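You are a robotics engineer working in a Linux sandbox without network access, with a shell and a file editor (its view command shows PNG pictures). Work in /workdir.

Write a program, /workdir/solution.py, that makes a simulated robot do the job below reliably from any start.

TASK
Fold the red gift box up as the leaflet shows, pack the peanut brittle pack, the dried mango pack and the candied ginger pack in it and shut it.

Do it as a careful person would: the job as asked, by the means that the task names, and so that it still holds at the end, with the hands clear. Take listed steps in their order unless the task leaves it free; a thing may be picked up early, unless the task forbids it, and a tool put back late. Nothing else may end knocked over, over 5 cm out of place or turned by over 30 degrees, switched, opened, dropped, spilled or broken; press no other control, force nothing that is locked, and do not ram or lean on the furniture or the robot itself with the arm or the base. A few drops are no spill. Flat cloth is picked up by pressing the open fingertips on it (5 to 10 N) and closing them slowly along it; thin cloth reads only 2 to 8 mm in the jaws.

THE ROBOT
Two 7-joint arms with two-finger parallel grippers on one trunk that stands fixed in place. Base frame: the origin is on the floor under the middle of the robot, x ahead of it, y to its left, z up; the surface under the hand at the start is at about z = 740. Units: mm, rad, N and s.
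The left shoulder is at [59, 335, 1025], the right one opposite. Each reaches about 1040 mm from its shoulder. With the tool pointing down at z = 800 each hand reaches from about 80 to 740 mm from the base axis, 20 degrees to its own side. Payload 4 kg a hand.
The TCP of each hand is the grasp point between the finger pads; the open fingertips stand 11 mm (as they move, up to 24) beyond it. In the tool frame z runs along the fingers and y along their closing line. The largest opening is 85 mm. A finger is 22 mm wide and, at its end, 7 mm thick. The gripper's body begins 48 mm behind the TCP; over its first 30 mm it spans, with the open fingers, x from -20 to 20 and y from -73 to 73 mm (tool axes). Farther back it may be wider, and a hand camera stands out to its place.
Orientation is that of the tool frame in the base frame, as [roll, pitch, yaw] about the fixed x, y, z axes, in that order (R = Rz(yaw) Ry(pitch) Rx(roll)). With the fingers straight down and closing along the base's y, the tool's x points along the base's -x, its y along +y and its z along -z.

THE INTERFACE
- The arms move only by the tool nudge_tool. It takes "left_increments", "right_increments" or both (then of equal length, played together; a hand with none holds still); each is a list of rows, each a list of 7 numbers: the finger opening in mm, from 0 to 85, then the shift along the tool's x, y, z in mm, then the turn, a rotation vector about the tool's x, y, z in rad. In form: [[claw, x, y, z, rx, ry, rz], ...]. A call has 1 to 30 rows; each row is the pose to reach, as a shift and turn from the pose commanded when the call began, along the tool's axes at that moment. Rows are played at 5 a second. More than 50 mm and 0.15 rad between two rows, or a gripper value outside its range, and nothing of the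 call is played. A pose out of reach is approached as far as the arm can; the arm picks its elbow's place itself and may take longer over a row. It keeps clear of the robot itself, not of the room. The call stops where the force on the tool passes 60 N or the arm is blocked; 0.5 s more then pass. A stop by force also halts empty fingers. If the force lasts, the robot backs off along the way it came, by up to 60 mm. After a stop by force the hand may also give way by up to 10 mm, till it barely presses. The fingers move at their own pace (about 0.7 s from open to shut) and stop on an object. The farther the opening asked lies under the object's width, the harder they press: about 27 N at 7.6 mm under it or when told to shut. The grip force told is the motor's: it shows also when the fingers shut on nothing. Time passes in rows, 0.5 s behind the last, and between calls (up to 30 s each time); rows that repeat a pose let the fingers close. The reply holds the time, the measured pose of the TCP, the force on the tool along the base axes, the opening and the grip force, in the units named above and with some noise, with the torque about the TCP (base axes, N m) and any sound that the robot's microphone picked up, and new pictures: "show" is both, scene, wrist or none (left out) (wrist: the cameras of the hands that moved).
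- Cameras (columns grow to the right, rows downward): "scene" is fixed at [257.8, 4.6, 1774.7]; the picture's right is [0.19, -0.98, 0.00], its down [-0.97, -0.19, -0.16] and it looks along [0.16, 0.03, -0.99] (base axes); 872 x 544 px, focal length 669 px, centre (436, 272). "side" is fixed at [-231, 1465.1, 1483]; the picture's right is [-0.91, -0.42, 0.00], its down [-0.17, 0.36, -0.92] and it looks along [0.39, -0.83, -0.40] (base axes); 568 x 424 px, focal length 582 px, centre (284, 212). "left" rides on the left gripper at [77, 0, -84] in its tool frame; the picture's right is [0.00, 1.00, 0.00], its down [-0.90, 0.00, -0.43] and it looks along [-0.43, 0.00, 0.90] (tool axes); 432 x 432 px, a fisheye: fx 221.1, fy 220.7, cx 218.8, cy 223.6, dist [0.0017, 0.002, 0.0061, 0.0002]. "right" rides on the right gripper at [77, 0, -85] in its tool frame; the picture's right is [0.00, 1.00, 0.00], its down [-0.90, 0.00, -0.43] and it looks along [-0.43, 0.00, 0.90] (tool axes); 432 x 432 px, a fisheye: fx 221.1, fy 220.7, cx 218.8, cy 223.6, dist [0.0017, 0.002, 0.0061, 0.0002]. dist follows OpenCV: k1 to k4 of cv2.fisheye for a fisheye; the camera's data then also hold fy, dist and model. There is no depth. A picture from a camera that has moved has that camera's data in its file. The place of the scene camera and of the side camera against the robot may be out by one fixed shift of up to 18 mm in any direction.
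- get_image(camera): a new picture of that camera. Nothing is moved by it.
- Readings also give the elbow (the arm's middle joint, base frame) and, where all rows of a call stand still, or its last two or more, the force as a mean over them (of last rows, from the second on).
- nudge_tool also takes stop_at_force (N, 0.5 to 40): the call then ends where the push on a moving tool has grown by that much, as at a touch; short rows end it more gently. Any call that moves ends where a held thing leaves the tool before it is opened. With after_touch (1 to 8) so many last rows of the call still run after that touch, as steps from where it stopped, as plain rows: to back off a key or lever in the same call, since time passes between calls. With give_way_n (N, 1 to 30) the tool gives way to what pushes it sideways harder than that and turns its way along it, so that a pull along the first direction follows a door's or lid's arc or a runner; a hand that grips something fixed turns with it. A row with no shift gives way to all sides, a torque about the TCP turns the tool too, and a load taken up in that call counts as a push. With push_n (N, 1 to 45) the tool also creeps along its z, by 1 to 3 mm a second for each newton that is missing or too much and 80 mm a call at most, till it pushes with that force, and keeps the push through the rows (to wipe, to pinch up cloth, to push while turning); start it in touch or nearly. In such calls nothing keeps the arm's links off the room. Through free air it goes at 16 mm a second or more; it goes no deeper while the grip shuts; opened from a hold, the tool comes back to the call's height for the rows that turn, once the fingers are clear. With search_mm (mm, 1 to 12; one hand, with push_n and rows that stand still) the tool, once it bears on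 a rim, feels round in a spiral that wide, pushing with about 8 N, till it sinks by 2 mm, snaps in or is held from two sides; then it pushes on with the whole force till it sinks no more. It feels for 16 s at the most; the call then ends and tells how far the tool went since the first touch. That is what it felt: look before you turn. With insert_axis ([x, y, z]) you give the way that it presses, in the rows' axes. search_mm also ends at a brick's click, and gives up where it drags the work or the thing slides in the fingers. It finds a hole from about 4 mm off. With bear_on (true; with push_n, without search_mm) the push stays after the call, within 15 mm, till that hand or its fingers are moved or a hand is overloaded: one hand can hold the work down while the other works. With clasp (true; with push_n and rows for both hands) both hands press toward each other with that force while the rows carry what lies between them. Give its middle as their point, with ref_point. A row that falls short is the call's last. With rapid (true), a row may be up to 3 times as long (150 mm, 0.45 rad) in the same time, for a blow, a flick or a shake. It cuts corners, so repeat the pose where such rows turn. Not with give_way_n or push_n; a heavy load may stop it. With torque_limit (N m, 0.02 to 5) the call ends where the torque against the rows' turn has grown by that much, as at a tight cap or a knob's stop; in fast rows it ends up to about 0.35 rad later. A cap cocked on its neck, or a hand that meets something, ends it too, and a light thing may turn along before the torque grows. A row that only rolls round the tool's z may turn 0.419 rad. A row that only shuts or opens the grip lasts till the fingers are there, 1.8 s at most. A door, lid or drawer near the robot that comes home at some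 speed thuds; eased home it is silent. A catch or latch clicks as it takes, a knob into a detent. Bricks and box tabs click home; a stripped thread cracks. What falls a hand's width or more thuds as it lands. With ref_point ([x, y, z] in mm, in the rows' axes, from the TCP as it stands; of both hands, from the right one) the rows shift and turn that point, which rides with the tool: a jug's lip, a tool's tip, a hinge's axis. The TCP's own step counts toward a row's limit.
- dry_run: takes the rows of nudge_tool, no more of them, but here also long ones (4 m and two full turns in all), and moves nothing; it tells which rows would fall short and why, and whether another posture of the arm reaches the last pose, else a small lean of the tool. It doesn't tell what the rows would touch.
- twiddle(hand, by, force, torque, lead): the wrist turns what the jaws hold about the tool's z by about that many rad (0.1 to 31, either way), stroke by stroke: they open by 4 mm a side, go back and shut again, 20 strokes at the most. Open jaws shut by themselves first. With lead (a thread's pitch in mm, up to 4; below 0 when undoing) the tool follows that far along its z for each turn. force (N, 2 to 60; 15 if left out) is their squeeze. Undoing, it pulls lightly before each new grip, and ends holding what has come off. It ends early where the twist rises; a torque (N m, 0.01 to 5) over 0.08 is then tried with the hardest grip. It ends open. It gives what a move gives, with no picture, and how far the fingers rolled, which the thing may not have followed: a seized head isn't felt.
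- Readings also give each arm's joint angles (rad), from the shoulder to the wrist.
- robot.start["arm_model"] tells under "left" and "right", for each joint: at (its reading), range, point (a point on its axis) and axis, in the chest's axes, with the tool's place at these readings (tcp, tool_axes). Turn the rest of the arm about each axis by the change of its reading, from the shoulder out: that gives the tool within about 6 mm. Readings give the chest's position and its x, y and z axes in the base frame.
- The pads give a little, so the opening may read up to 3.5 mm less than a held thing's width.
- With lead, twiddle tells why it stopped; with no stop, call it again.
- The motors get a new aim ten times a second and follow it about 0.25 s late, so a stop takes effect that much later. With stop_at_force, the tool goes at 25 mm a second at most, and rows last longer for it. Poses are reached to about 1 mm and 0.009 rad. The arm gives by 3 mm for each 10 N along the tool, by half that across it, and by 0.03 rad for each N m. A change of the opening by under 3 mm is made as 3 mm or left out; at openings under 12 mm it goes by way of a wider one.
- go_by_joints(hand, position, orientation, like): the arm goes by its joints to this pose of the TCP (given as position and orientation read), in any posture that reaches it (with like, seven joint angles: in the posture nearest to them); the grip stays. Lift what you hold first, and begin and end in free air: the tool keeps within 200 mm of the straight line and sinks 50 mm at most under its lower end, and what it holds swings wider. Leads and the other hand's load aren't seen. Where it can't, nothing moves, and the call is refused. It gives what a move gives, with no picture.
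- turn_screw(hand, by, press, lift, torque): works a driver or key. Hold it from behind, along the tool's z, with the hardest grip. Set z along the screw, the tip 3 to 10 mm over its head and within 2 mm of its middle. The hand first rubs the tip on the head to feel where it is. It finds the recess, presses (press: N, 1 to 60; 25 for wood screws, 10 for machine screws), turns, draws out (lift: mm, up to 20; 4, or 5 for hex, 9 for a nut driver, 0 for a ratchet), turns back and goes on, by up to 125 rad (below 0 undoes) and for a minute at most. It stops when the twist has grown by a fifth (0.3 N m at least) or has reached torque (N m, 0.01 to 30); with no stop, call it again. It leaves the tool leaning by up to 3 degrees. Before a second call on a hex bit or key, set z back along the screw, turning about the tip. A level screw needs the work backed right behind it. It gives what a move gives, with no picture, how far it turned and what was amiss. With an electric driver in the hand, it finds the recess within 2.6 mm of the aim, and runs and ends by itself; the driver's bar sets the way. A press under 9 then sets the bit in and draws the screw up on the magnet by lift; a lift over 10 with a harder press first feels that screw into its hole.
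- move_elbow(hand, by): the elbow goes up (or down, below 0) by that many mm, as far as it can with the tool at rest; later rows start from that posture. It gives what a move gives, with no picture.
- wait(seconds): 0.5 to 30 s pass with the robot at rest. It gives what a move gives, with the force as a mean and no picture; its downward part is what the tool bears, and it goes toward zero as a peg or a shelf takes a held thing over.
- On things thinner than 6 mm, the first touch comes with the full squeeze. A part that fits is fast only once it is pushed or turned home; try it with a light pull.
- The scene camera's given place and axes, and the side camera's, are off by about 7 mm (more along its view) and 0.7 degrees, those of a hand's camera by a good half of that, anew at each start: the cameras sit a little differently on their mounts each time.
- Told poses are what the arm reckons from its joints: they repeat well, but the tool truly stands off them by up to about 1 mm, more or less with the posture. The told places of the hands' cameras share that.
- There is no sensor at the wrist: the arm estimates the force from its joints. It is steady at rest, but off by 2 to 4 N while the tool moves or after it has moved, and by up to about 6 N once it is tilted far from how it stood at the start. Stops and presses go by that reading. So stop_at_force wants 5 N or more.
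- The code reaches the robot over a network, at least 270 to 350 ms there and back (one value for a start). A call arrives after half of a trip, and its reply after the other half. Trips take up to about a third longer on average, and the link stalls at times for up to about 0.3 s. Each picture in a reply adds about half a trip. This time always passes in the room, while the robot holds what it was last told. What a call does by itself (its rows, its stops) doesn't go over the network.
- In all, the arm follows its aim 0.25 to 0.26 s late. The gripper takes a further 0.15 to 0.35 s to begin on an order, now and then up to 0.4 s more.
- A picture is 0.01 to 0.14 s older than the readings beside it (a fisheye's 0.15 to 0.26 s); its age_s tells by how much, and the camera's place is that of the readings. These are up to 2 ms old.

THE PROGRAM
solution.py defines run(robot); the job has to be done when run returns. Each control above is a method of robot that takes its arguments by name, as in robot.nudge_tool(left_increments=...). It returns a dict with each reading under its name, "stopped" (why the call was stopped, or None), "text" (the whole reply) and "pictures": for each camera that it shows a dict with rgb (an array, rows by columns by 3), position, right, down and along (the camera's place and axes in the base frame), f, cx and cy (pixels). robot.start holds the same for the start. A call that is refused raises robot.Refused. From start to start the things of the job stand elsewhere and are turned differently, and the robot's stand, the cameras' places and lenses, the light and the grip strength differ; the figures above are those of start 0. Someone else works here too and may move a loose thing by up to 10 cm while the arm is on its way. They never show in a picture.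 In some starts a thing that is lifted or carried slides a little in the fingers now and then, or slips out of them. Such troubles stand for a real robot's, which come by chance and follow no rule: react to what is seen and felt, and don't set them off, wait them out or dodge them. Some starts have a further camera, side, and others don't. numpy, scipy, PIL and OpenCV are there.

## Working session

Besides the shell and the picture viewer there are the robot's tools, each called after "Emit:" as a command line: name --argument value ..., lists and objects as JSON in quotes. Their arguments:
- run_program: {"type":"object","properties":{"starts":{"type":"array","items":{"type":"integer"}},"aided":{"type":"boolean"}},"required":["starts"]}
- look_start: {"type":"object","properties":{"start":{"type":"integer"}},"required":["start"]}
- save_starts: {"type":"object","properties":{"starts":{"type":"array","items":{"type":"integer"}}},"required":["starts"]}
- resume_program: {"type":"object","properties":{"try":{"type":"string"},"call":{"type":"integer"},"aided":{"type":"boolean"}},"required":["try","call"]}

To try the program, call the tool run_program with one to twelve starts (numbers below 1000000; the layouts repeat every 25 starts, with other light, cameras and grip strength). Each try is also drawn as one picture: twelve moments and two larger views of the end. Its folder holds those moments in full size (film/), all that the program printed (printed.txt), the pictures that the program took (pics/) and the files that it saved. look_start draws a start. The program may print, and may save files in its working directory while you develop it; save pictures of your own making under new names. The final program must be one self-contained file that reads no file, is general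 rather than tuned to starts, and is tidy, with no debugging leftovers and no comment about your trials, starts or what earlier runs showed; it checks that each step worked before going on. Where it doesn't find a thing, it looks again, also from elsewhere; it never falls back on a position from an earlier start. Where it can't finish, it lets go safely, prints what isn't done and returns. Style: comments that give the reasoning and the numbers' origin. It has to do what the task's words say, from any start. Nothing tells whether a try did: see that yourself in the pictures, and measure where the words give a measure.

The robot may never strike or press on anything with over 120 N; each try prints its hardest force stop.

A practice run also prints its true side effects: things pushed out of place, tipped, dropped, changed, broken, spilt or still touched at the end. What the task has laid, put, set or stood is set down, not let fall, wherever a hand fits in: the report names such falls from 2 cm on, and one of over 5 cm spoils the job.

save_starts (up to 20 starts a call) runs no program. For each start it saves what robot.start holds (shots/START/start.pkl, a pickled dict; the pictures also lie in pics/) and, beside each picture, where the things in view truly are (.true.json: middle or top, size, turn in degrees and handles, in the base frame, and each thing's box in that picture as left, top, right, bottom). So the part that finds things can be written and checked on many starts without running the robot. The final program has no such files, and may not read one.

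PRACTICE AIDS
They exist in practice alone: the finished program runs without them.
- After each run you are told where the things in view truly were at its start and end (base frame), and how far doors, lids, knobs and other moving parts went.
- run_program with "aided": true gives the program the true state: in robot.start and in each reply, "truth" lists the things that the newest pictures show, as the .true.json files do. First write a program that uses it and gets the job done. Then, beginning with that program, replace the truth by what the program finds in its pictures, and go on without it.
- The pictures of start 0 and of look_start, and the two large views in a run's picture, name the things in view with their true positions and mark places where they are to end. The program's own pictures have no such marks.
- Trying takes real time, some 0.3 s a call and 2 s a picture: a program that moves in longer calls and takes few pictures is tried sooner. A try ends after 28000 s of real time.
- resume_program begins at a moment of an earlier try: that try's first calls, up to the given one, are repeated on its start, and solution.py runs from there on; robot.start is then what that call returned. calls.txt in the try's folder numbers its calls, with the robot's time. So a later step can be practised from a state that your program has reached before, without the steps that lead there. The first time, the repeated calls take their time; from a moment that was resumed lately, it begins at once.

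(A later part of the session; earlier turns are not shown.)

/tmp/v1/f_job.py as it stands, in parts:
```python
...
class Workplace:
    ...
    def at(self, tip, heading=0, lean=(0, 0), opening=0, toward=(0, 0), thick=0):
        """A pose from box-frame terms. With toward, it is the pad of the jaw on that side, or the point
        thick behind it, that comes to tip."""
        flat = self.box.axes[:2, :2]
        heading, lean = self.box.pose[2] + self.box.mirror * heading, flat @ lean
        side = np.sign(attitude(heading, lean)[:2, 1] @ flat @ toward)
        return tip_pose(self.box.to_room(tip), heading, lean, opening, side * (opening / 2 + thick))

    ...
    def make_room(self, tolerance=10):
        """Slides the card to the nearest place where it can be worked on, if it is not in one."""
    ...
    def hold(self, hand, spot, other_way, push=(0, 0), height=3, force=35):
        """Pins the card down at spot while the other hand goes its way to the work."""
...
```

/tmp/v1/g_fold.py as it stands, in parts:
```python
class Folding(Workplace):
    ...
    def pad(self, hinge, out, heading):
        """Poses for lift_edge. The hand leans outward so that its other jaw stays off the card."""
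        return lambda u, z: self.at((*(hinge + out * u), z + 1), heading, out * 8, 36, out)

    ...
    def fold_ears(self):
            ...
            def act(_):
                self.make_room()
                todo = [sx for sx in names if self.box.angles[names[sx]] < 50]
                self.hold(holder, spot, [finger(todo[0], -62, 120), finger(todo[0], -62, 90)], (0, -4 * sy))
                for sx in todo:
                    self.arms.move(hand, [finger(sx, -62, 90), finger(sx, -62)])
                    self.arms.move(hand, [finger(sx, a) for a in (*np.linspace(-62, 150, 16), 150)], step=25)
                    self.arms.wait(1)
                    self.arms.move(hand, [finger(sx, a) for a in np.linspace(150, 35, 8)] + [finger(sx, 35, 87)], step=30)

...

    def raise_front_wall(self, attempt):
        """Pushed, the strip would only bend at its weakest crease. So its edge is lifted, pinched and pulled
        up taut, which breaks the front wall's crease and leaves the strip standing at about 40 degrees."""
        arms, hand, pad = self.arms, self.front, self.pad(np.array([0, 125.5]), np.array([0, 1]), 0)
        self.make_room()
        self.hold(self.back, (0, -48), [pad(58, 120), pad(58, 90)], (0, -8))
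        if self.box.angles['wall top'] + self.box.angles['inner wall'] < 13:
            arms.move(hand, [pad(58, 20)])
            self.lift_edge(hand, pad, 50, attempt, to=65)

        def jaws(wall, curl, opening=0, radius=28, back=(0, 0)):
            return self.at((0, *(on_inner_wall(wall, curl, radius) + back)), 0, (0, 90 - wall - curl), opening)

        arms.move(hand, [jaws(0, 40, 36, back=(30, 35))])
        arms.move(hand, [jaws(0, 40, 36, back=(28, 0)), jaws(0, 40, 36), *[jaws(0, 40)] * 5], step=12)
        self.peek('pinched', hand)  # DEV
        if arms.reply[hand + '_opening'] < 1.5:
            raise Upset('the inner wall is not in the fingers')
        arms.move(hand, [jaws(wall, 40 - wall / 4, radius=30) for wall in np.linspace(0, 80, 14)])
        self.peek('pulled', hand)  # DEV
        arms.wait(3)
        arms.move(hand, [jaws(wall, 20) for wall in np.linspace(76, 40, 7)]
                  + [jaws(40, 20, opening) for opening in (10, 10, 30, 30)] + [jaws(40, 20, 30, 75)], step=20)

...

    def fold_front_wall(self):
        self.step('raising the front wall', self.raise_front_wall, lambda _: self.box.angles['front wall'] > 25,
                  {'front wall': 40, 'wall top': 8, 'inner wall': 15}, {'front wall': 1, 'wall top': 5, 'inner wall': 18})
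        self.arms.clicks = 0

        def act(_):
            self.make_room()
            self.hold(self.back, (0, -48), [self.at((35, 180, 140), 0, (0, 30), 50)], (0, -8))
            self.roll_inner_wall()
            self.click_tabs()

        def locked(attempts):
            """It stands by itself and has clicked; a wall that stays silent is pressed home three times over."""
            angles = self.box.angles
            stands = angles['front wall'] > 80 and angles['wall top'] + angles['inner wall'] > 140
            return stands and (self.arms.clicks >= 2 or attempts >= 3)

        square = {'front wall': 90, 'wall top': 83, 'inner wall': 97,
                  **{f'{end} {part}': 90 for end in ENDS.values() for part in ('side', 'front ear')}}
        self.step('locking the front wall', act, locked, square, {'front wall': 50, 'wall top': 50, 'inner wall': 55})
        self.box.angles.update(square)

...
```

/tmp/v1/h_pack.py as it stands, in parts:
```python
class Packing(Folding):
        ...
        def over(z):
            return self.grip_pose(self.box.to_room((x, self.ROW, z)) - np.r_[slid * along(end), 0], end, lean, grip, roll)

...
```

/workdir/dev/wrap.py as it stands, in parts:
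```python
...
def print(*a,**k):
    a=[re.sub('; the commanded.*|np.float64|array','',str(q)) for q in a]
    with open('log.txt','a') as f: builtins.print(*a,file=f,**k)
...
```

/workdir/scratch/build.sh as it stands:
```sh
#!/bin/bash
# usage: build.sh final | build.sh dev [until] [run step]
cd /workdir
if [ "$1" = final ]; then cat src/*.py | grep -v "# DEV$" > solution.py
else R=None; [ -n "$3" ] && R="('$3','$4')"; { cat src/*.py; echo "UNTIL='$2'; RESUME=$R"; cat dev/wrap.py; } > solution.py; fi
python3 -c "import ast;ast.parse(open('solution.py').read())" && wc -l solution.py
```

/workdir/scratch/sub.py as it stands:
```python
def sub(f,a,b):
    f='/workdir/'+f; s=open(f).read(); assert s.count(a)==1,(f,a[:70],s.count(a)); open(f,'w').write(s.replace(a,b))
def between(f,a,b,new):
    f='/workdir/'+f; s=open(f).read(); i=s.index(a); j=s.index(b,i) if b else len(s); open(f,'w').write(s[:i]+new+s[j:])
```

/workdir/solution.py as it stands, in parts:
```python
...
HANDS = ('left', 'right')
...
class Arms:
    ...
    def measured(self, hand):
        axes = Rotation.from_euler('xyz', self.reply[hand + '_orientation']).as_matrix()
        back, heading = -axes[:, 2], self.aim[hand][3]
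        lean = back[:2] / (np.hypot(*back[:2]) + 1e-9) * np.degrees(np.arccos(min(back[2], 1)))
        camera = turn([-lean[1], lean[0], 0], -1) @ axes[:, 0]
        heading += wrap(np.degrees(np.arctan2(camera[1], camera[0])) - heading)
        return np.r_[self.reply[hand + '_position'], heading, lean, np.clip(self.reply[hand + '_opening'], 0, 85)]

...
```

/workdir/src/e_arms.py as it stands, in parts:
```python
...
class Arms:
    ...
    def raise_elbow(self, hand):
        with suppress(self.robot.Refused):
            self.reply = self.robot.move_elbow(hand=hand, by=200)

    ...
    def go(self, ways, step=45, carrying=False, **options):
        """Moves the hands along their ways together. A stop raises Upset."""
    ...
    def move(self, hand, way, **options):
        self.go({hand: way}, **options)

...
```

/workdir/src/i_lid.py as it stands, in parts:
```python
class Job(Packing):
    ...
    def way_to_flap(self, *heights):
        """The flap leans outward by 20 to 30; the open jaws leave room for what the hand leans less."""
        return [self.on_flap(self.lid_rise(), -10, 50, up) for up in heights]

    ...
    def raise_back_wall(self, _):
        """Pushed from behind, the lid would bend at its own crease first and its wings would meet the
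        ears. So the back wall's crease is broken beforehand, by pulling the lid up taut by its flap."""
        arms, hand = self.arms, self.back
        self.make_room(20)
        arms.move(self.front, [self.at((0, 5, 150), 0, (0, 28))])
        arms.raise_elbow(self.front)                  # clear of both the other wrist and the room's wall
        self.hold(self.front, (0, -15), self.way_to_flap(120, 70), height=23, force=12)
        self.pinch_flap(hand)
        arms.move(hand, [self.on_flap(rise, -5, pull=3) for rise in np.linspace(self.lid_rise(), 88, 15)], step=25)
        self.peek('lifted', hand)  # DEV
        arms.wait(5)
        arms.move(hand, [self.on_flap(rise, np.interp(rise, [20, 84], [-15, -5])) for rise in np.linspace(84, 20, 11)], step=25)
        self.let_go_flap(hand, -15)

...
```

```bash
cd /workdir && sed -n '/c151 /,/c367 /p' runs/047_start43/log.txt | cut -c1-190; sed -n '/c151 /,/c367 /p' runs/047_start43/dbg.txt | cut -c1-150 | head -60;  grep -E "^(17[3-6]) " runs/047_start48/joints.txt | cut -c1-150
```

```text
 c151 t298 cost0.02 mv2 e-0.6,0.6,-0.1 fw=44/43 iw=17/20
  . tight 9.2 c166 e [-1.4 -0.2  0.3] tilt 0 ('F', [1, -3, 2], [0, -1, 1]) Ffe=90 wt=58 iw=121 fw=91 Nfe=90 Ns=88
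  . pressed 9.6 c175 e [-2.   1.3 -0.3] tilt 0 ('F', [-2, -2, 32], [2, 6, 21]) wt=80 iw=101 Fs=89
  . eased 15.5 c178 e [-2.   1.6 -0.3] tilt 0 ('F', [-2, -2, 30], [2, 5, 20]) wt=93 iw=88 Ns=90
  . pressed 9.6 c189 e [-2.   1.1 -0.1] tilt 0 ('F', [-1, -1, 34], [2, 6, 22]) wt=94 iw=86
  . eased 15.2 c192 e [-2.   1.1 -0.1] tilt 0 ('F', [-2, -2, 34], [2, 6, 22]) 
  . pressed 9.6 c203 e [-2.   1.6 -0.3] tilt 0 ('F', [-1, 0, 32], [2, 6, 21]) 
  . eased 15.2 c206 e [-2.   1.6 -0.3] tilt 0 ('F', [-2, 0, 32], [2, 6, 21]) 
 c212 t399 cost0.00 mv5 e-0.8,0.5,0.5 fw=88/89 wt=82/93 iw=96/86 Fs=92 Ffe=87/90 Nfe=90/90
  . tight 9.6 c226 e [-1.2 -0.1  0.2] tilt 0 ('F', [-1, -3, 0], [-1, 0, 0]) 
  . pressed 9.6 c235 e [-1.8  1.2 -0.2] tilt 0 ('F', [-3, -2, 32], [2, 5, 21]) 
  . eased 15.2 c238 e [-1.8  1.2 -0.2] tilt 0 ('F', [-3, -2, 32], [2, 5, 21]) 
  . pressed 9.6 c250 e [-0.3  1.3 -0.7] tilt 0 ('F', [-1, -1, 34], [3, 6, 22]) 
  . eased 15.2 c253 e [-0.3  1.3 -0.7] tilt 0 ('F', [-1, -1, 34], [3, 6, 22]) 
  . pressed 9.6 c265 e [ 0.2  1.3 -0.2] tilt 0 ('F', [-1, -2, 33], [1, 6, 21]) 
  . eased 15.2 c268 e [ 0.2  1.3 -0.2] tilt 0 ('F', [-2, -2, 32], [1, 6, 21]) 
 c276 t507 cost0.01 mv3 e-0.3,0.4,0.3 
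  . tight 9.6 c290 e [-1.4  0.4  0.3] tilt 0 ('F', [-1, 0, 0], [-1, 0, 0]) 
  . pressed 9.6 c299 e [-1.2  1.4 -0.2] tilt 0 ('F', [-1, -2, 32], [3, 6, 21]) 
  . eased 15.2 c302 e [-1.2  1.4 -0.2] tilt 0 ('F', [-1, -2, 32], [3, 6, 21]) 
  . pressed 9.6 c314 e [-1.   1.4 -0.2] tilt 0 ('F', [-3, -2, 31], [2, 6, 21]) 
  . eased 15.2 c317 e [-1.   1.7 -0.4] tilt 0 ('F', [-3, -2, 31], [2, 6, 21]) 
  . pressed 9.6 c329 e [ 0.5  1.5 -0.3] tilt 0 ('F', [-1, -1, 32], [2, 6, 22]) 
  . eased 15.2 c332 e [ 0.5  1.5 -0.3] tilt 0 ('F', [-1, -1, 32], [2, 6, 22]) 
 c338 t604 cost0.00 mv4 e-0.8,0.5,0.0 
  . bent c356 e [-0.6  1.   0. ] tilt 0 ('F', [2, -1, 2], [1, 0, 1]) Fwg=167
  . at 100 c360 e [-0.6  1.   0. ] tilt 0 ('F', [0, 0, -1], [0, -1, 0]) Fwg=106
  . let go c363 e [-0.6  1.   0. ] tilt 0 ('F', [0, 0, -2], [-1, 0, 0]) Fwg=97
 c367 t654 cost0.02 mv3 e-1.4,0.4,0.6 Fwg=100/97
 c151 t298 cost0.02 mv2 e-0.6,0.6,-0.1 fw=44/43 iw=17/20
 c154 t302 cost0.05 mv1 e-1.4,0.1,0.1 
press depth 20 [-5.  -0.2 33.5] [-0.2  3.2 17.1]
 c160 t309 cost0.07 mv2 e-1.3,-0.9,0.1 
press depth 26 [ -5.1 -11.8  39.5] [-0.1  1.  22.8]
press depth 28 [ -4.8 -10.6  39.9] [-0.5  1.  22.4]
press depth 28 [ -4.3 -10.6  36.4] [ 0.2  0.1 21.6]
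 c212 t399 cost0.00 mv5 e-0.8,0.5,0.5 fw=88/89 wt=82/93 iw=96/86 Fs=92 Ffe=87/90 Nfe=90/90
 c215 t404 cost0.03 mv2 e-1.6,-0.1,0.6 
press depth 19 [-5.3 -1.2 32.4] [-0.4  3.1 15.4]
 c221 t410 cost0.05 mv2 e-1.2,-0.1,0.2 
press depth 28 [ -3.6 -10.   37.5] [ 0.2  1.  22.4]
press depth 28 [-5.  -8.6 39.9] [ 0.2  1.3 22. ]
press depth 28 [ -3.2 -11.4  39.2] [-0.4  1.4 22.3]
 c276 t507 cost0.01 mv3 e-0.3,0.4,0.3 
 c279 t512 cost0.03 mv2 e-1.0,0.2,0.7 
press depth 21 [-3.9 -1.9 36.8] [ 0.1  3.7 18.3]
 c285 t518 cost0.05 mv2 e-1.4,-0.4,0.2 
press depth 28 [ -6.5 -10.9  39.3] [-0.2  1.  22.1]
press depth 28 [ -4.6 -11.3  38.3] [-0.2  1.2 21.9]
press depth 28 [-4.  -9.7 38.5] [ 0.4  1.6 22.7]
 c338 t604 cost0.00 mv4 e-0.8,0.5,0.0 
 c341 t610 cost0.03 mv1 e-1.6,1.3,0.3 
press depth 18 [-2.6  3.  31.6] [-0.4 -2.4 14.9]
 c347 t617 cost0.03 mv2 e-0.6,1.0,0.0 
lift right u 10 F 11 lag 8.2
lift right u 11 F 13 lag 8.9
 c367 t654 cost0.02 mv3 e-1.4,0.4,0.6 Fwg=100/97
174 roll_inner_wall ('l', [492, 336, 822], [-1.0, 1.2, -0.9, 1.5, 0.0, 1.2, 0.5], [281, 658, 1169]) ('r', [417, 100, 764], [0.4, 0.8, -0.4, 1.9, -0.7,
175 roll_inner_wall ('l', [472, 212, 792], [0.0, 0.7, -0.3, 1.9, 0.4, 0.6, -0.5], [321, 324, 1355]) ('r', [418, 100, 766], [0.4, 0.8, -0.4, 1.9, -0.7,
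176 roll_inner_wall ('l', [474, 221, 784], [0.0, 0.7, -0.3, 1.9, 0.4, 0.6, -0.4], [327, 332, 1350]) ('r', [418, 100, 764], [0.4, 0.9, -0.4, 1.9, -0.7,
```

```bash
cd /workdir && for d in runs/040_* runs/043_* runs/044_* runs/047_*; do echo "$(basename $d) $(grep -E 'heard|tight|pressed|eased' $d/log.txt | head -5 | sed -E "s/ e \[.*\]\) / /; s/  (\. |TEXT )//; s/ c[0-9]+//; s/[FN][fbs]e?=[0-9]+ ?//g" | tr '\n' '|')"; done | cut -c1-230; grep -h heard runs/04*/log.txt | sed -E 's/c[0-9]+//' | sort | uniq -c
```

```text
040_start1 tight 9.4 wt=58 iw=121 fw=91 |pressed 9.4 wt=61 iw=119|eased 15.1 wt=70 iw=104 |pressed 9.4 wt=66 iw=114|c197 pinch heard: click, click|
040_start13 tight 9.2 wt=58 iw=122 fw=91 |pressed 9.2 wt=60 iw=119|c163 pinch heard: click, click|eased 14.8 wt=92 iw=89 |
040_start16 tight 10.8 wt=56 iw=122 fw=91 |pressed 9.2 wt=69 iw=111|c163 pinch heard: click, click|eased 15.2 wt=95 iw=86 |
040_start3 tight 9.1 wt=58 iw=121 fw=91 |pressed 9.1 wt=62 iw=117|eased 15.2 wt=70 iw=108|pressed 9.1 wt=67 iw=113|c198 pinch heard: click, click|
040_start5 tight 10.9 wt=57 iw=122 fw=91 |pressed 9.2 wt=62 iw=118|eased 14.8 wt=74 iw=96 fw=89|pressed 9.2 wt=63 iw=117|eased 15.7 wt=70 iw=108|
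040_start6 tight 9.9 wt=57 iw=122 fw=91 |pressed 9.2 wt=63 iw=117|c157 pinch heard: click, click|eased 15.2 wt=90 iw=90 |
040_start7 tight 9.2 wt=57 iw=122 fw=91 |pressed 9.2 wt=62 iw=118|eased 14.8 wt=70 iw=106|pressed 9.2 wt=66 iw=113|c180 pinch heard: click, click|
040_start9 tight 11.2 wt=55 iw=123 fw=91 |pressed 9.1 wt=62 iw=118|eased 15.1 wt=70 iw=105|pressed 9.1 wt=65 iw=115|c175 pinch heard: click, click|
043_start10 tight 9.7 wt=58 iw=121 fw=91 |pressed 9.2 wt=62 iw=117 |eased 15.2 wt=70 iw=107|pressed 9.2 wt=66 iw=114|c178 pinch heard: click, click|
043_start11 
043_start12 tight 10.4 wt=57 iw=122 fw=91 |pressed 9.2 wt=62 iw=118 |eased 15.3 wt=70 iw=107|pressed 9.2 wt=66 iw=114|c179 pinch heard: click, click|
043_start14 tight 10.4 wt=56 iw=122 fw=91|pressed 9.2 wt=62 iw=118|eased 15.5 wt=70 iw=105|pressed 9.2 wt=64 iw=115|eased 15.2 wt=70 iw=109|
043_start15 tight 9.2 wt=58 iw=121 fw=91 |pressed 9.2 wt=63 iw=117|eased 15.2 wt=70 iw=108|pressed 9.2 wt=66 iw=113|c178 pinch heard: click, click|
043_start30 tight 9.2 wt=58 iw=121 fw=91 bw=0|pressed 9.2 wt=62 iw=118 |eased 15.5 wt=70 iw=104|pressed 9.2 wt=63 iw=117|eased 15.3 wt=70 iw=108|
043_start34 tight 9.9 wt=58 iw=122 fw=91 |pressed 9.2 wt=62 iw=118|eased 16.3 wt=78 iw=90 fw=89 |pressed 9.5 wt=69 iw=111|c177 pinch heard: click, click|
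043_start8 tight 12.4 wt=51 iw=123 fw=90 |pressed 9.2 wt=62 iw=117|eased 15.6 wt=70 iw=106|pressed 9.2 wt=65 iw=115|c172 pinch heard: click, click|
044_start17 tight 9.2 wt=58 iw=121 fw=91 |pressed 9.2 wt=62 iw=118 |eased 15.2 iw=106 wt=70|pressed 9.2 iw=115 wt=65|eased 15.2 iw=109 wt=70|
044_start18 tight 18.0 wt=39 iw=125 fw=90 |c164 pinch heard: click, click|pressed 9.6 wt=80 iw=100 |eased 14.3 wt=90 iw=90|
044_start19 tight 9.2 wt=58 iw=122 bw=0 fw=91 |pressed 9.2 wt=64 iw=116 |eased 15.2 iw=109 wt=70|pressed 9.2 iw=114 wt=66|c183 pinch heard: click, click|
044_start23 tight 15.5 wt=44 iw=124 fw=90 |pressed 9.2 wt=66 iw=114|c176 pinch heard: click, click|eased 15.3 wt=90 iw=90 |
044_start24 tight 12.8 wt=53 iw=124 fw=91 |pressed 9.3 wt=63 iw=116|c168 pinch heard: click, click|eased 15.1 iw=94 wt=87 |
044_start25 tight 12.0 wt=52 iw=123 fw=91 |pressed 9.2 wt=62 iw=118|eased 15.9 iw=95 wt=75 fw=89 |pressed 9.6 iw=110 wt=70|c180 pinch heard: click, click|
044_start36 tight 10.4 wt=57 iw=122 fw=91 |pressed 9.5 wt=76 iw=105 |c188 pinch heard: click, click|eased 14.8 iw=96 wt=83|
044_start47 tight 9.3 wt=58 iw=122 fw=91 |pressed 9.3 wt=63 iw=117|c192 pinch heard: click, click|eased 14.9 iw=93 wt=87 |
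047_start2 tight 14.4 wt=45 iw=124 fw=90 |pressed 9.2 wt=72 iw=109 |c168 pinch heard: click, click|eased 15.1 wt=93 iw=87|
047_start20 tight 12.8 wt=50 iw=123 fw=90|pressed 9.2 wt=68 iw=112|c166 pinch heard: click, click|eased 15.1 wt=90 iw=91 |
047_start21 tight 19.2 wt=94 iw=66 fw=89 |pressed 18.9 wt=92 iw=70|eased 18.9 |pressed 17.1 wt=84 iw=81|eased 18.0 |
047_start38 tight 10.9 wt=57 iw=122 fw=91 |pressed 9.2 wt=62 iw=117|c167 pinch heard: click, click|eased 15.1 wt=94 iw=86 |
047_start4 tight 11.3 wt=54 iw=124 fw=91 |pressed 9.2 wt=62 iw=118 |eased 15.2 iw=109 wt=70|pressed 9.2 iw=115 wt=65|c193 pinch heard: click, click|
047_start41 tight 13.2 wt=50 iw=123 fw=90 |pressed 9.2 wt=67 iw=113 |c166 pinch heard: click, click|eased 15.1 iw=93 wt=88 |
047_start43 tight 9.2 wt=58 iw=121 fw=91 |pressed 9.6 wt=80 iw=101 |eased 15.5 wt=93 iw=88 |pressed 9.6 wt=94 iw=86|eased 15.2 |
047_start48 tight 12.3 wt=53 iw=124 fw=91 |pressed 9.6 wt=70 iw=110|c190 pinch heard: click, click|eased 15.2 iw=90 wt=90 |
     31   TEXT  pinch heard: click, click
```

```bash
cd /workdir && sed -n '1,/bent/p' runs/047_start21/log.txt | cut -c1-190; grep -E "^lift|press" runs/047_start21/dbg.txt | head -24 | cut -c1-100
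```

```text
box [612.1 246.5  -1.9] 1 board [ 575.7 -258.3  769.3] e [ 0.4 -0.5 -0.1] slack -72
 slide [612.1 246.5  -1.9] [-60.  -30.   -4.4] slack -72
 c26 t56 cost0.01 mv16 e0.5,-0.7,0.0 
 c48 t104 cost0.02 mv5 e0.2,-0.7,-0.0 Fs=85 Ffe=-39/-39 Fbe=-40
folding the near side: the edge slid off the pad
 c68 t134 cost0.02 mv10 e0.2,-0.7,0.1 Ns=9/8
 c92 t186 cost0.02 mv5 e0.4,-0.4,0.2 Ns=85/83 Nfe=-42/-42 Nbe=-43/-42
 c113 t228 cost0.02 mv2 e0.3,-0.2,0.3 Fbe=82/82 Ns=89/87 Nbe=81/83
 c135 t271 cost0.02 mv4 e0.4,-0.3,0.2 Ffe=81/83 Nfe=85/81
  . pinched c154 e [ 0.8 -1.3  0.7] tilt 0 ('F', [-2, -3, 2], [0, -1, 0]) iw=27 wt=10 Nbe=83 Fbe=82 fw=2 Ns=87 Fs=87 Ffe=83 Nfe=81
  . pulled c157 e [ 0.8 -1.3  0.7] tilt 1 ('F', [2, 2, -3], [1, 1, 0]) iw=16 wt=6 fw=78 Ffe=88 Nfe=88 Ns=85
 c163 t317 cost0.01 mv5 e0.4,0.1,0.3 fw=40/40 wt=4/4 iw=17/16
  . tight 19.2 c179 e [ 0.5 -0.3  0.8] tilt 0 ('F', [0, -2, 3], [1, -4, 2]) wt=94 iw=66 fw=89 Fs=90 Nfe=90 Ns=90
  . pressed 18.9 c188 e [-0.3  4.4 -0.6] tilt 0 ('F', [-1, 0, 18], [3, 4, 19]) wt=92 iw=70
  . eased 18.9 c191 e [-0.3  4.4 -0.6] tilt 0 ('F', [-1, 0, 18], [3, 4, 19]) 
  . pressed 17.1 c202 e [-1.   3.8 -0.9] tilt 0 ('F', [0, 2, 19], [4, 5, 20]) wt=84 iw=81
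  . eased 18.0 c205 e [-1.   3.8 -0.9] tilt 0 ('F', [0, 1, 19], [4, 4, 20]) 
  . pressed 13.5 c216 e [-1.3  2.7 -0.9] tilt 0 ('F', [-1, 0, 22], [4, 5, 22]) Ffe=90 wt=73 iw=100
  . eased 15.3 c219 e [-1.3  2.7 -0.9] tilt 0 ('F', [-1, 0, 22], [4, 5, 22]) 
 c225 t416 cost0.00 mv10 e0.3,-0.3,0.0 fw=50/51 wt=54/54 iw=60/59 Fs=92 Ffe=90/87 Nfe=90/87
  . tight 9.6 c239 e [ 0.6 -0.4  0.9] tilt 0 ('F', [1, -1, 3], [0, 1, 0]) iw=108
  TEXT c246 pinch heard: click, click
  . pressed 9.6 c248 e [-1.1  0.8 -0.5] tilt 0 ('F', [0, -1, 22], [4, 5, 23]) wt=83 iw=97
  . eased 14.4 c251 e [-1.1  0.8 -0.5] tilt 0 ('F', [0, -1, 21], [4, 5, 21]) wt=95 iw=84
 c257 t471 cost0.00 mv5 e0.6,-0.4,0.2 fw=89/89 wt=82/95 iw=97/84
  . bent c275 e [ 0.3  0.4 -0.4] tilt 0 ('F', [2, -1, 4], [1, -1, 3]) Fwg=163
press depth 28 [-5.4 -3.  28.3] [ 0.3  6.1 25.2]
lift left u 10 F 12 lag 6.1
lift left u 12 F 14 lag 7.2
press depth 28 [-9.2 -3.5 28.5] [-0.1  5.9 25.2]
lift left u 10 F 9 lag 7.8
lift left u 12 F 10 lag 9.0
lift left u 13 F 11 lag 9.9
press depth 28 [-7.5 -0.4 30.1] [ 0.3  6.1 25.4]
lift left u 10 F 9 lag 6.8
lift left u 13 F 11 lag 9.2
lift left u 15 F 13 lag 10.3
press depth 22 [-10.4  -2.6  34.1] [ 0.7 -3.6 18.9]
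press depth 28 [-5.8 -3.  29.6] [ 0.4  6.1 25.1]
press depth 28 [-8.3 -3.2 30.7] [-0.   5.8 25.3]
lift left u 10 F 6 lag 6.9
lift left u 13 F 9 lag 9.5
press depth 28 [-7.7 -2.8 33.2] [ 0.4  6.  25.1]
press depth 28 [ -6.5 -10.3  24.3] [ 0.8  1.1 20.7]
press depth 28 [-7.6 -8.8 22.5] [ 1.   1.2 21.2]
press depth 28 [-6.5 -9.7 24.7] [ 0.3  2.  23.7]
press depth 28 [-7.9 -5.5 31.4] [ 0.3  5.8 25.2]
press depth 28 [-6.9 -9.1 27.9] [ 0.7  2.4 24.8]
press depth 20 [-7.6  1.  33.9] [ 0.2 -3.6 17.4]
lift right u 10 F 11 lag 7.5
```

```bash
cd /workdir && PYTHONPATH=scratch python3 - <<'E'
from sub import *
sub('src/i_lid.py','''        arms.move(self.front, [self.at((0, 5, 150), 0, (0, 28))])
''','''        arms.go({self.front: [self.at((0, 60, 170), 0, (0, 28))], hand: self.way_to_flap(120)})
''')
sub('src/g_fold.py','''        self.make_room()
        self.hold(self.back, (0, -48), [pad(58, 120), pad(58, 90)], (0, -8))
''','''        self.hold_for_front_wall([pad(58, 120), pad(58, 90)])
''')
sub('src/g_fold.py','''            self.make_room()
            self.hold(self.back, (0, -48), [self.at((35, 180, 140), 0, (0, 30), 50)], (0, -8))
''','''            self.hold_for_front_wall([self.at((35, 180, 140), 0, (0, 30), 50)])
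''')
sub('src/g_fold.py','''    def raise_front_wall(self, attempt):
''','''    def hold_for_front_wall(self, other_way):
        self.make_room()
        self.arms.raise_elbow('left')                 # leaning the hand swings it out toward the room's wall
        self.hold(self.back, (0, -48), other_way, (0, -8))

    def raise_front_wall(self, attempt):
''')
sub('src/g_fold.py','''a wall that stays silent is pressed home three times over."""''','''a wall that stands without a sound is pressed home a second time."""''')
sub('src/g_fold.py','''self.arms.clicks >= 2 or attempts >= 3)''','''self.arms.clicks >= 2 or attempts >= 2)''')
E
OMP_NUM_THREADS=1 python3 scratch/posture.py src 2>&1 | cut -c1-140
```

```text
 0 m+1 box 422 279 end 788 unw  3| wall  203 raise_front_wall( 229 refold_flap    ) gap 130 fold_wings      lim  0.28 pack r6
 1 m+1 box 524 198 end 692 unw  3| wall   99 raise_front_wall( 239 shut_lid       ) gap 100 fold_wings      lim -125.59 fold_wings r7
 2 m-1 box 385 255 end 785 unw  2| wall  252 shut_lid        ( 252 shut_lid       ) gap 112 fold_wings      lim  0.09 fold_sides r7
 3 m+1 box 523 106 end 590 unw  2| wall   20 raise_front_wall( 186 fold_sides     ) gap 137 fold_wings      lim -1.12 close_box l6
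 4 m-1 box 388 246 end 740 unw  3| wall  212 shut_lid        ( 212 shut_lid       ) gap 114 fold_wings      lim  0.09 fold_sides r7
 5 m+1 box 433 285 end 788 unw  3| wall  196 raise_front_wall( 232 refold_flap    ) gap 130 fold_wings      lim  0.37 fold_sides r7
 6 m+1 box 449 204 end 689 unw  3| wall  134 raise_front_wall( 197 refold_flap    ) gap 139 fold_wings      lim  0.21 fold_wings r6
 7 m+1 box 485 245 end 737 unw  2| wall  147 raise_front_wall( 253 shut_lid       ) gap 134 fold_wings      lim  0.39 close_box r6
 8 m+1 box 399 264 end 737 unw  4| wall  174 raise_front_wall( 200 refold_flap    ) gap 102 fold_sides      lim  0.02 fold_sides r7
 9 m+1 box 391 259 end 740 unw  3| wall  180 raise_front_wall( 199 refold_flap    ) gap 125 fold_sides      lim  0.16 fold_sides r7
10 m+1 box 420 202 end 689 unw  3| wall  145 raise_front_wall( 201 refold_flap    ) gap 135 fold_wings      lim  0.44 fold_sides r7
11 m+1 box 505 209 end 692 unw  2| wall  112 raise_front_wall( 231 shut_lid       ) gap 138 fold_wings      lim  0.35 pack r6
12 m+1 box 486 194 end 686 unw  2| wall  112 raise_front_wall( 238 shut_lid       ) gap 140 fold_wings      lim  0.45 close_box r6
13 m-1 box 475  86 end 590 unw  2| wall   82 shut_lid        (  82 shut_lid       ) gap 160 fold_wings      lim  0.45 fold_sides r7
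14 m+1 box 505 214 end 737 unw  2| wall  170 raise_front_wall( 276 shut_lid       ) gap 135 fold_wings      lim  0.28 fold_sides r7
15 m+1 box 457 146 end 641 unw  3| wall   87 raise_front_wall( 198 fold_sides     ) gap 134 fold_wings      lim  0.19 refold_flap l6
16 m-1 box 520 137 end 740 unw  2| wall  195 shut_lid        ( 195 shut_lid       ) gap 163 fold_wings      lim  0.45 close_box r6
17 m+1 box 443 295 end 788 unw  3| wall  189 raise_front_wall( 242 refold_flap    ) gap 131 fold_wings      lim  0.23 fold_sides r7
18 m+1 box 377 131 end 641 unw  4| wall  148 raise_front_wall( 232 refold_flap    ) gap 142 fold_wings      lim  0.18 fold_sides r7
19 m+1 box 497 144 end 638 unw  2| wall   76 raise_front_wall( 219 fold_sides     ) gap 145 fold_wings      lim  0.46 refold_flap l6
20 m+1 box 402 187 end 689 unw  3| wall  159 raise_front_wall( 219 refold_flap    ) gap 138 fold_wings      lim  0.24 fold_sides r7
21 m+1 box 560 212 end 740 unw  3| wall  153 raise_front_wall( 274 shut_lid       ) gap 137 fold_wings      lim -0.73 pack r6
22 m+1 box 408 278 end 788 unw  3| wall  212 raise_front_wall( 227 refold_flap    ) gap 126 fold_wings      lim  0.34 fold_wings r6
23 m+1 box 431 160 end 641 unw  5| wall  101 raise_front_wall( 205 refold_flap    ) gap 143 fold_wings      lim -0.10 shut_lid r7
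24 m+1 box 426 255 end 740 unw  2| wall  169 raise_front_wall( 230 refold_flap    ) gap 127 fold_sides      lim  0.12 fold_sides r7
```

```bash
cd /workdir && PYTHONPATH=scratch python3 - <<'E'
from sub import *
sub('src/g_fold.py','''        self.hold_for_front_wall([pad(58, 120), pad(58, 90)])
''','''        self.make_room()
        self.hold(self.back, (0, -48), [pad(58, 120), pad(58, 90)], (0, -8))
''')
sub('src/g_fold.py','''            self.hold_for_front_wall([self.at((35, 180, 140), 0, (0, 30), 50)])
''','''            self.make_room()
            self.hold(self.back, (0, -48), [self.at((35, 180, 140), 0, (0, 30), 50)], (0, -8))
''')
sub('src/g_fold.py','''    def hold_for_front_wall(self, other_way):
        self.make_room()
        self.arms.raise_elbow('left')                 # leaning the hand swings it out toward the room's wall
        self.hold(self.back, (0, -48), other_way, (0, -8))

''','')
sub('src/g_fold.py','''    def fold_front_wall(self):
''','''    def fold_front_wall(self):
        self.arms.raise_elbow('left')                 # leaning the hand will swing it out toward the room's wall
''')
E
sed -n '/## /,$p' /dev/null; python3 - <<'E'
import json
for l in open('/workdir/runs/039_start5/log.txt'):
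    if not l.startswith('  . '): print(l.rstrip()[:170])
E
cat runs/039_start5/cks.txt
```

```text
box [461.1 303.1  -1. ] 1 board [ 508.1 -181.2  768.6] e [-0.3  1.1  0.2] slack -22
 slide [461.1 303.1  -1. ] [-32.  -10.    0.6] slack -22
 c25 t54 cost0.01 mv14 e-0.3,1.2,0.2
 c49 t103 cost0.01 mv5 e-0.6,1.3,0.2 Fs=85 Ffe=-40/-41 Fbe=-42
 c71 t150 cost0.02 mv3 e-0.3,0.9,-0.1 Ns=85/83 Nfe=-40/-41 Nbe=-42/-41
 c92 t192 cost0.01 mv2 e-0.2,1.1,0.1 Fbe=82/83 Nbe=85/83
 c114 t235 cost0.01 mv3 e-0.2,1.2,0.1 Ffe=80/84 Nfe=82/82
 c142 t281 cost0.01 mv2 e-0.3,1.6,0.1 fw=42/42 iw=12/17
  STOP c154 roll_inner_wall 30 (left hand): the held thing left the tool
 c199 t374 cost0.00 mv10 e-0.1,1.9,-0.1 fw=51/52 wt=46/40 iw=68/72 Ffe=90/86 Ns=90/88 Nfe=90/86
 c254 t462 cost0.00 mv8 e0.0,1.5,-0.2 iw=76/72
  TEXT c303 pinch heard: click, click
 c311 t549 cost0.00 mv8 e-0.7,0.9,0.1 fw=90/89 wt=83/84 iw=97/95 Fs=91
 c337 t595 cost0.01 mv2 e-0.7,0.9,0.2 Fwg=99/97
 slide [447.8 282.9  -2.4] [-16.   0.  -1.] slack -6
 c347 t608 cost0.01 mv10 e-0.6,0.7,0.2
 c374 t655 cost0.00 mv3 e-0.3,0.2,0.1 Nwg=99/98
 c397 t700 cost0.01 mv4 e-1.0,0.2,0.3 fl=75/74
  STOP c437 carry 7 (right hand): the held thing left the tool
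packing: stopped in row 7 (right hand): the held thing left the tool
packing: no pack was found
packing: no pack was found
packing: no pack was found
packing: no pack was found
packing: no pack was found
packing: no pack was found
packing: no pack was found
FAILED Failed('packing')
end c628 t1141 elbow (637.0, 'raise_front_wall') end 788.0
survey 0 t0
fold_sides 15 t34
fold_ears 71 t150
fold_front_wall 114 t235
fold_wings 311 t549
fold_flap 374 t655
pack 397 t700
```

```bash
cd /workdir && sed -n 434,446p runs/039_start5/calls.txt; cat > dev/exp.py <<'E'

def experiment(job):
    job.arms.robot.n=441
    for h in HANDS: job.arms.aim[h][3]=0; job.arms.aim[h]=job.arms.measured(h); job.arms.aim[h][6]=60
    print(job.arms.aim)
    return 'pack'
E
scratch/build.sh dev none 039 pack && cat dev/exp.py >> solution.py; grep -A3 "placed" runs/039_start5/dbg.txt | head -20 | cut -c1-200
```

```text
434 773.3 s nudge_tool
435 775.2 s nudge_tool
436 776.8 s nudge_tool
437 778.9 s nudge_tool
438 781.1 s nudge_tool
439 782.5 s nudge_tool
440 785.0 s nudge_tool
441 787.2 s nudge_tool
442 787.6 s get_image
443 789.4 s nudge_tool
444 789.8 s get_image
445 794.7 s nudge_tool
446 796.0 s nudge_tool
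1513 solution.py
placed [] [(array([  99., -465.,   29.]), np.float64(0.84)), (array([  68., -393.,   28.]), np.float64(0.82)), (array([ 130., -536.,   30.]), np.float64(0.78))]
slid 0.71 [ 0.5  0.7 -0.7] [1.1 4. ]
 c416 t736 cost0.04 mv2 e-1.9,0.5,0.2 
 c425 t754 cost0.01 mv2 e-0.1,0.5,0.1 
placed [48.3] [(array([ 101., -467.,   27.]), np.float64(0.84)), (array([ 131., -539.,   28.]), np.float64(0.78))]
 c444 t789 cost0.01 mv2 e0.1,0.5,0.2 
placed [48.6] [(array([ 134., -539.,   29.]), np.float64(0.79))]
slid 0.83 [-0.   0.2 -0.1] [2.7 0.3]
 c470 t840 cost0.03 mv1 e-0.0,1.0,0.2 
 c479 t858 cost0.01 mv0 e-0.1,0.9,0.2 
placed [-14.4  48.4] []
 c501 t899 cost0.01 mv1 e-0.7,0.6,0.3 
placed [-14.9  48. ] []
 c523 t942 cost0.01 mv1 e-0.1,0.8,0.2 
placed [-14.5  48.2] []
 c545 t985 cost0.01 mv0 e-0.3,0.8,0.2 
placed [-14.6  48.3] []
 c567 t1025 cost0.01 mv0 e-0.2,0.6,0.3 
placed [-14.7  48.2] []
 c589 t1065 cost0.02 mv1 e-0.8,1.0,0.4 
```

```bash
cd /workdir && sed -i 's/n=441/n=439/' solution.py dev/exp.py
```

```text
(no output)
```

Emit:
resume_program --try "039_start5" --call 439 --aided true

```text
start 5: the program ran to its end; ended at 1170 s after 175 calls; force stops 0; side effects: none; picture: runs/048_start5/film.png
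truly, at the start (base frame, mm): red gift box middle [461.0, 304.0, 741.0], turned 179.0 degrees; peanut brittle pack middle [481.0, -107.0, 758.0], turned -159.0 degrees; red gift box inside top [461.0, 303.0, 743.0], turned 179.0 degrees; dried mango pack middle [508.0, -180.0, 758.0], turned -159.0 degrees; candied ginger pack middle [536.0, -253.0, 758.0], turned -159.0 degrees; red gift box back wall middle [459.0, 206.0, 741.0], turned to -0.0 degrees (shut 90.0, open 0.0); red gift box left back ear middle [575.0, 205.0, 741.0], turned to 0.0 degrees (shut 90.0, open 0.0); red gift box lid middle [458.0, 113.0, 741.0], turned to -0.0 degrees (shut 90.0, open 0.0); red gift box left side middle [576.0, 303.0, 741.0], turned to 0.0 degrees (shut 90.0, open 0.0); red gift box left lid wing middle [563.0, 109.0, 741.0], turned to 0.0 degrees (shut 90.0, open 0.0); gift box leaflet middle [749.0, 218.0, 873.0], turned -79.0 degrees; red gift box right back ear middle [344.0, 208.0, 741.0], turned to 0.0 degrees (shut 90.0, open 0.0); sweets board middle [508.0, -180.0, 744.0], turned -159.0 degrees; red gift box right side middle [345.0, 306.0, 741.0], turned to 0.0 degrees (shut 90.0, open 0.0); red gift box right lid wing middle [352.0, 112.0, 741.0], turned to 0.0 degrees (shut 90.0, open 0.0); red gift box front wall middle [462.0, 403.0, 741.0], turned to -0.0 degrees (shut 90.0, open 0.0)
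truly, at the end (base frame, mm): red gift box middle [432.0, 290.0, 741.0], turned 177.0 degrees; peanut brittle pack middle [482.0, 279.0, 753.0], turned -93.0 degrees; red gift box inside top [432.0, 288.0, 743.0], turned 177.0 degrees; dried mango pack middle [400.0, 283.0, 764.0], turned -93.0 degrees; candied ginger pack middle [440.0, 281.0, 753.0], turned -93.0 degrees; red gift box right side middle [340.0, 294.0, 766.0], turned to 88.9 degrees (shut 90.0, open 0.0); red gift box right back ear middle [363.0, 219.0, 766.0], turned to 82.5 degrees (shut 90.0, open 0.0); red gift box wall top middle [435.0, 361.0, 790.0], turned to 84.4 degrees (shut 90.0, open 0.0); red gift box inner wall middle [435.0, 357.0, 767.0], turned to 94.7 degrees (shut 90.0, open 0.0); red gift box front wall middle [435.0, 364.0, 766.0], turned to 89.4 degrees (shut 90.0, open 0.0); red gift box right front ear middle [373.0, 364.0, 766.0], turned to 89.6 degrees (shut 90.0, open 0.0); red gift box back wall middle [427.0, 191.0, 742.0], turned to 0.0 degrees (shut 90.0, open 0.0); red gift box left back ear middle [493.0, 212.0, 766.0], turned to 82.0 degrees (shut 90.0, open 0.0); red gift box left side middle [524.0, 285.0, 766.0], turned to 88.9 degrees (shut 90.0, open 0.0); red gift box left front ear middle [498.0, 357.0, 766.0], turned to 89.6 degrees (shut 90.0, open 0.0); red gift box lid middle [422.0, 99.0, 742.0], turned to -0.0 degrees (shut 90.0, open 0.0)
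truly, parts that move: red gift box back wall turns from 90 (shut) to 0 (open) degrees: -0 at the start, -1.8 to 1.6 on the way, 0 at the end; red gift box left back ear turns from 90 (shut) to 0 (open) degrees: 0 at the start, -75.1 to 149.1 on the way, 82 at the end; red gift box lid turns from 90 (shut) to 0 (open) degrees: -0 at the start, -0.6 to 0.1 on the way, -0 at the end; red gift box left side turns from 90 (shut) to 0 (open) degrees: 0 at the start, 0 to 159.8 on the way, 88.9 at the end; red gift box left lid wing turns from 90 (shut) to 0 (open) degrees: 0 at the start, 0 to 167.1 on the way, 96.8 at the end; red gift box right back ear turns from 90 (shut) to 0 (open) degrees: 0 at the start, -75.3 to 147 on the way, 82.5 at the end; red gift box right side turns from 90 (shut) to 0 (open) degrees: 0 at the start, 0 to 159.8 on the way, 88.9 at the end; red gift box right lid wing turns from 90 (shut) to 0 (open) degrees: 0 at the start, 0 to 168.2 on the way, 97.5 at the end
```

```bash
cd /workdir && cut -c1-200 runs/048_start5/log.txt; grep -E "placed|slid" runs/048_start5/dbg.txt | cut -c1-200
```

```text
{'left': ([352.2, 579.1, 929.3,   0.1,   0.1,   0.1,  60. ]), 'right': ([470.8, -11.4, 845.1,  45.6,  -8.3,  -8.2,  60. ])}
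packing: the pack is not in the fingers
packing: the pack is not in the fingers
packing: the pack is not in the fingers
packing: the pack is not where it was seen
packing: the pack is not in the fingers
packing: the pack is not in the fingers
packing: the pack is not in the fingers
packing: the pack is not in the fingers
FAILED Failed('packing')
end c614 t1169 elbow (482.0, 'put_down') end 788.0
placed [48.4] [(array([ 134., -538.,   29.]), np.float64(0.81))]
slid 0.83 [ 0.2 -0.2 -0.7] [2.1 0.5]
placed [-15.   47.6] [(array([  47., -306.,   45.]), np.float64(0.95))]
slid 0.60 [ 0.6  0.8 -1.1] [-1.7 -0.4]
placed [ 9.9 52.8] [(array([-23.,  -6.,  43.]), np.float64(0.66))]
placed [ 9.1 51.9] [(array([-24.,  -5.,  41.]), np.float64(0.65))]
placed [10.  53.1] [(array([-23.,  -5.,  44.]), np.float64(0.65))]
placed [ 8.9 51.8] [(array([-23.,  -5.,  43.]), np.float64(0.63))]
placed [ 9.9 52.8] [(array([-22.,  -5.,  43.]), np.float64(0.63))]
placed [ 9.9 53. ] [(array([-23.,  -5.,  41.]), np.float64(0.64))]
placed [ 9.7 52.8] [(array([-24.,  -6.,  40.]), np.float64(0.66))]
placed [ 9.7 52.5] [(array([-22.,  -5.,  45.]), np.float64(0.65))]
```

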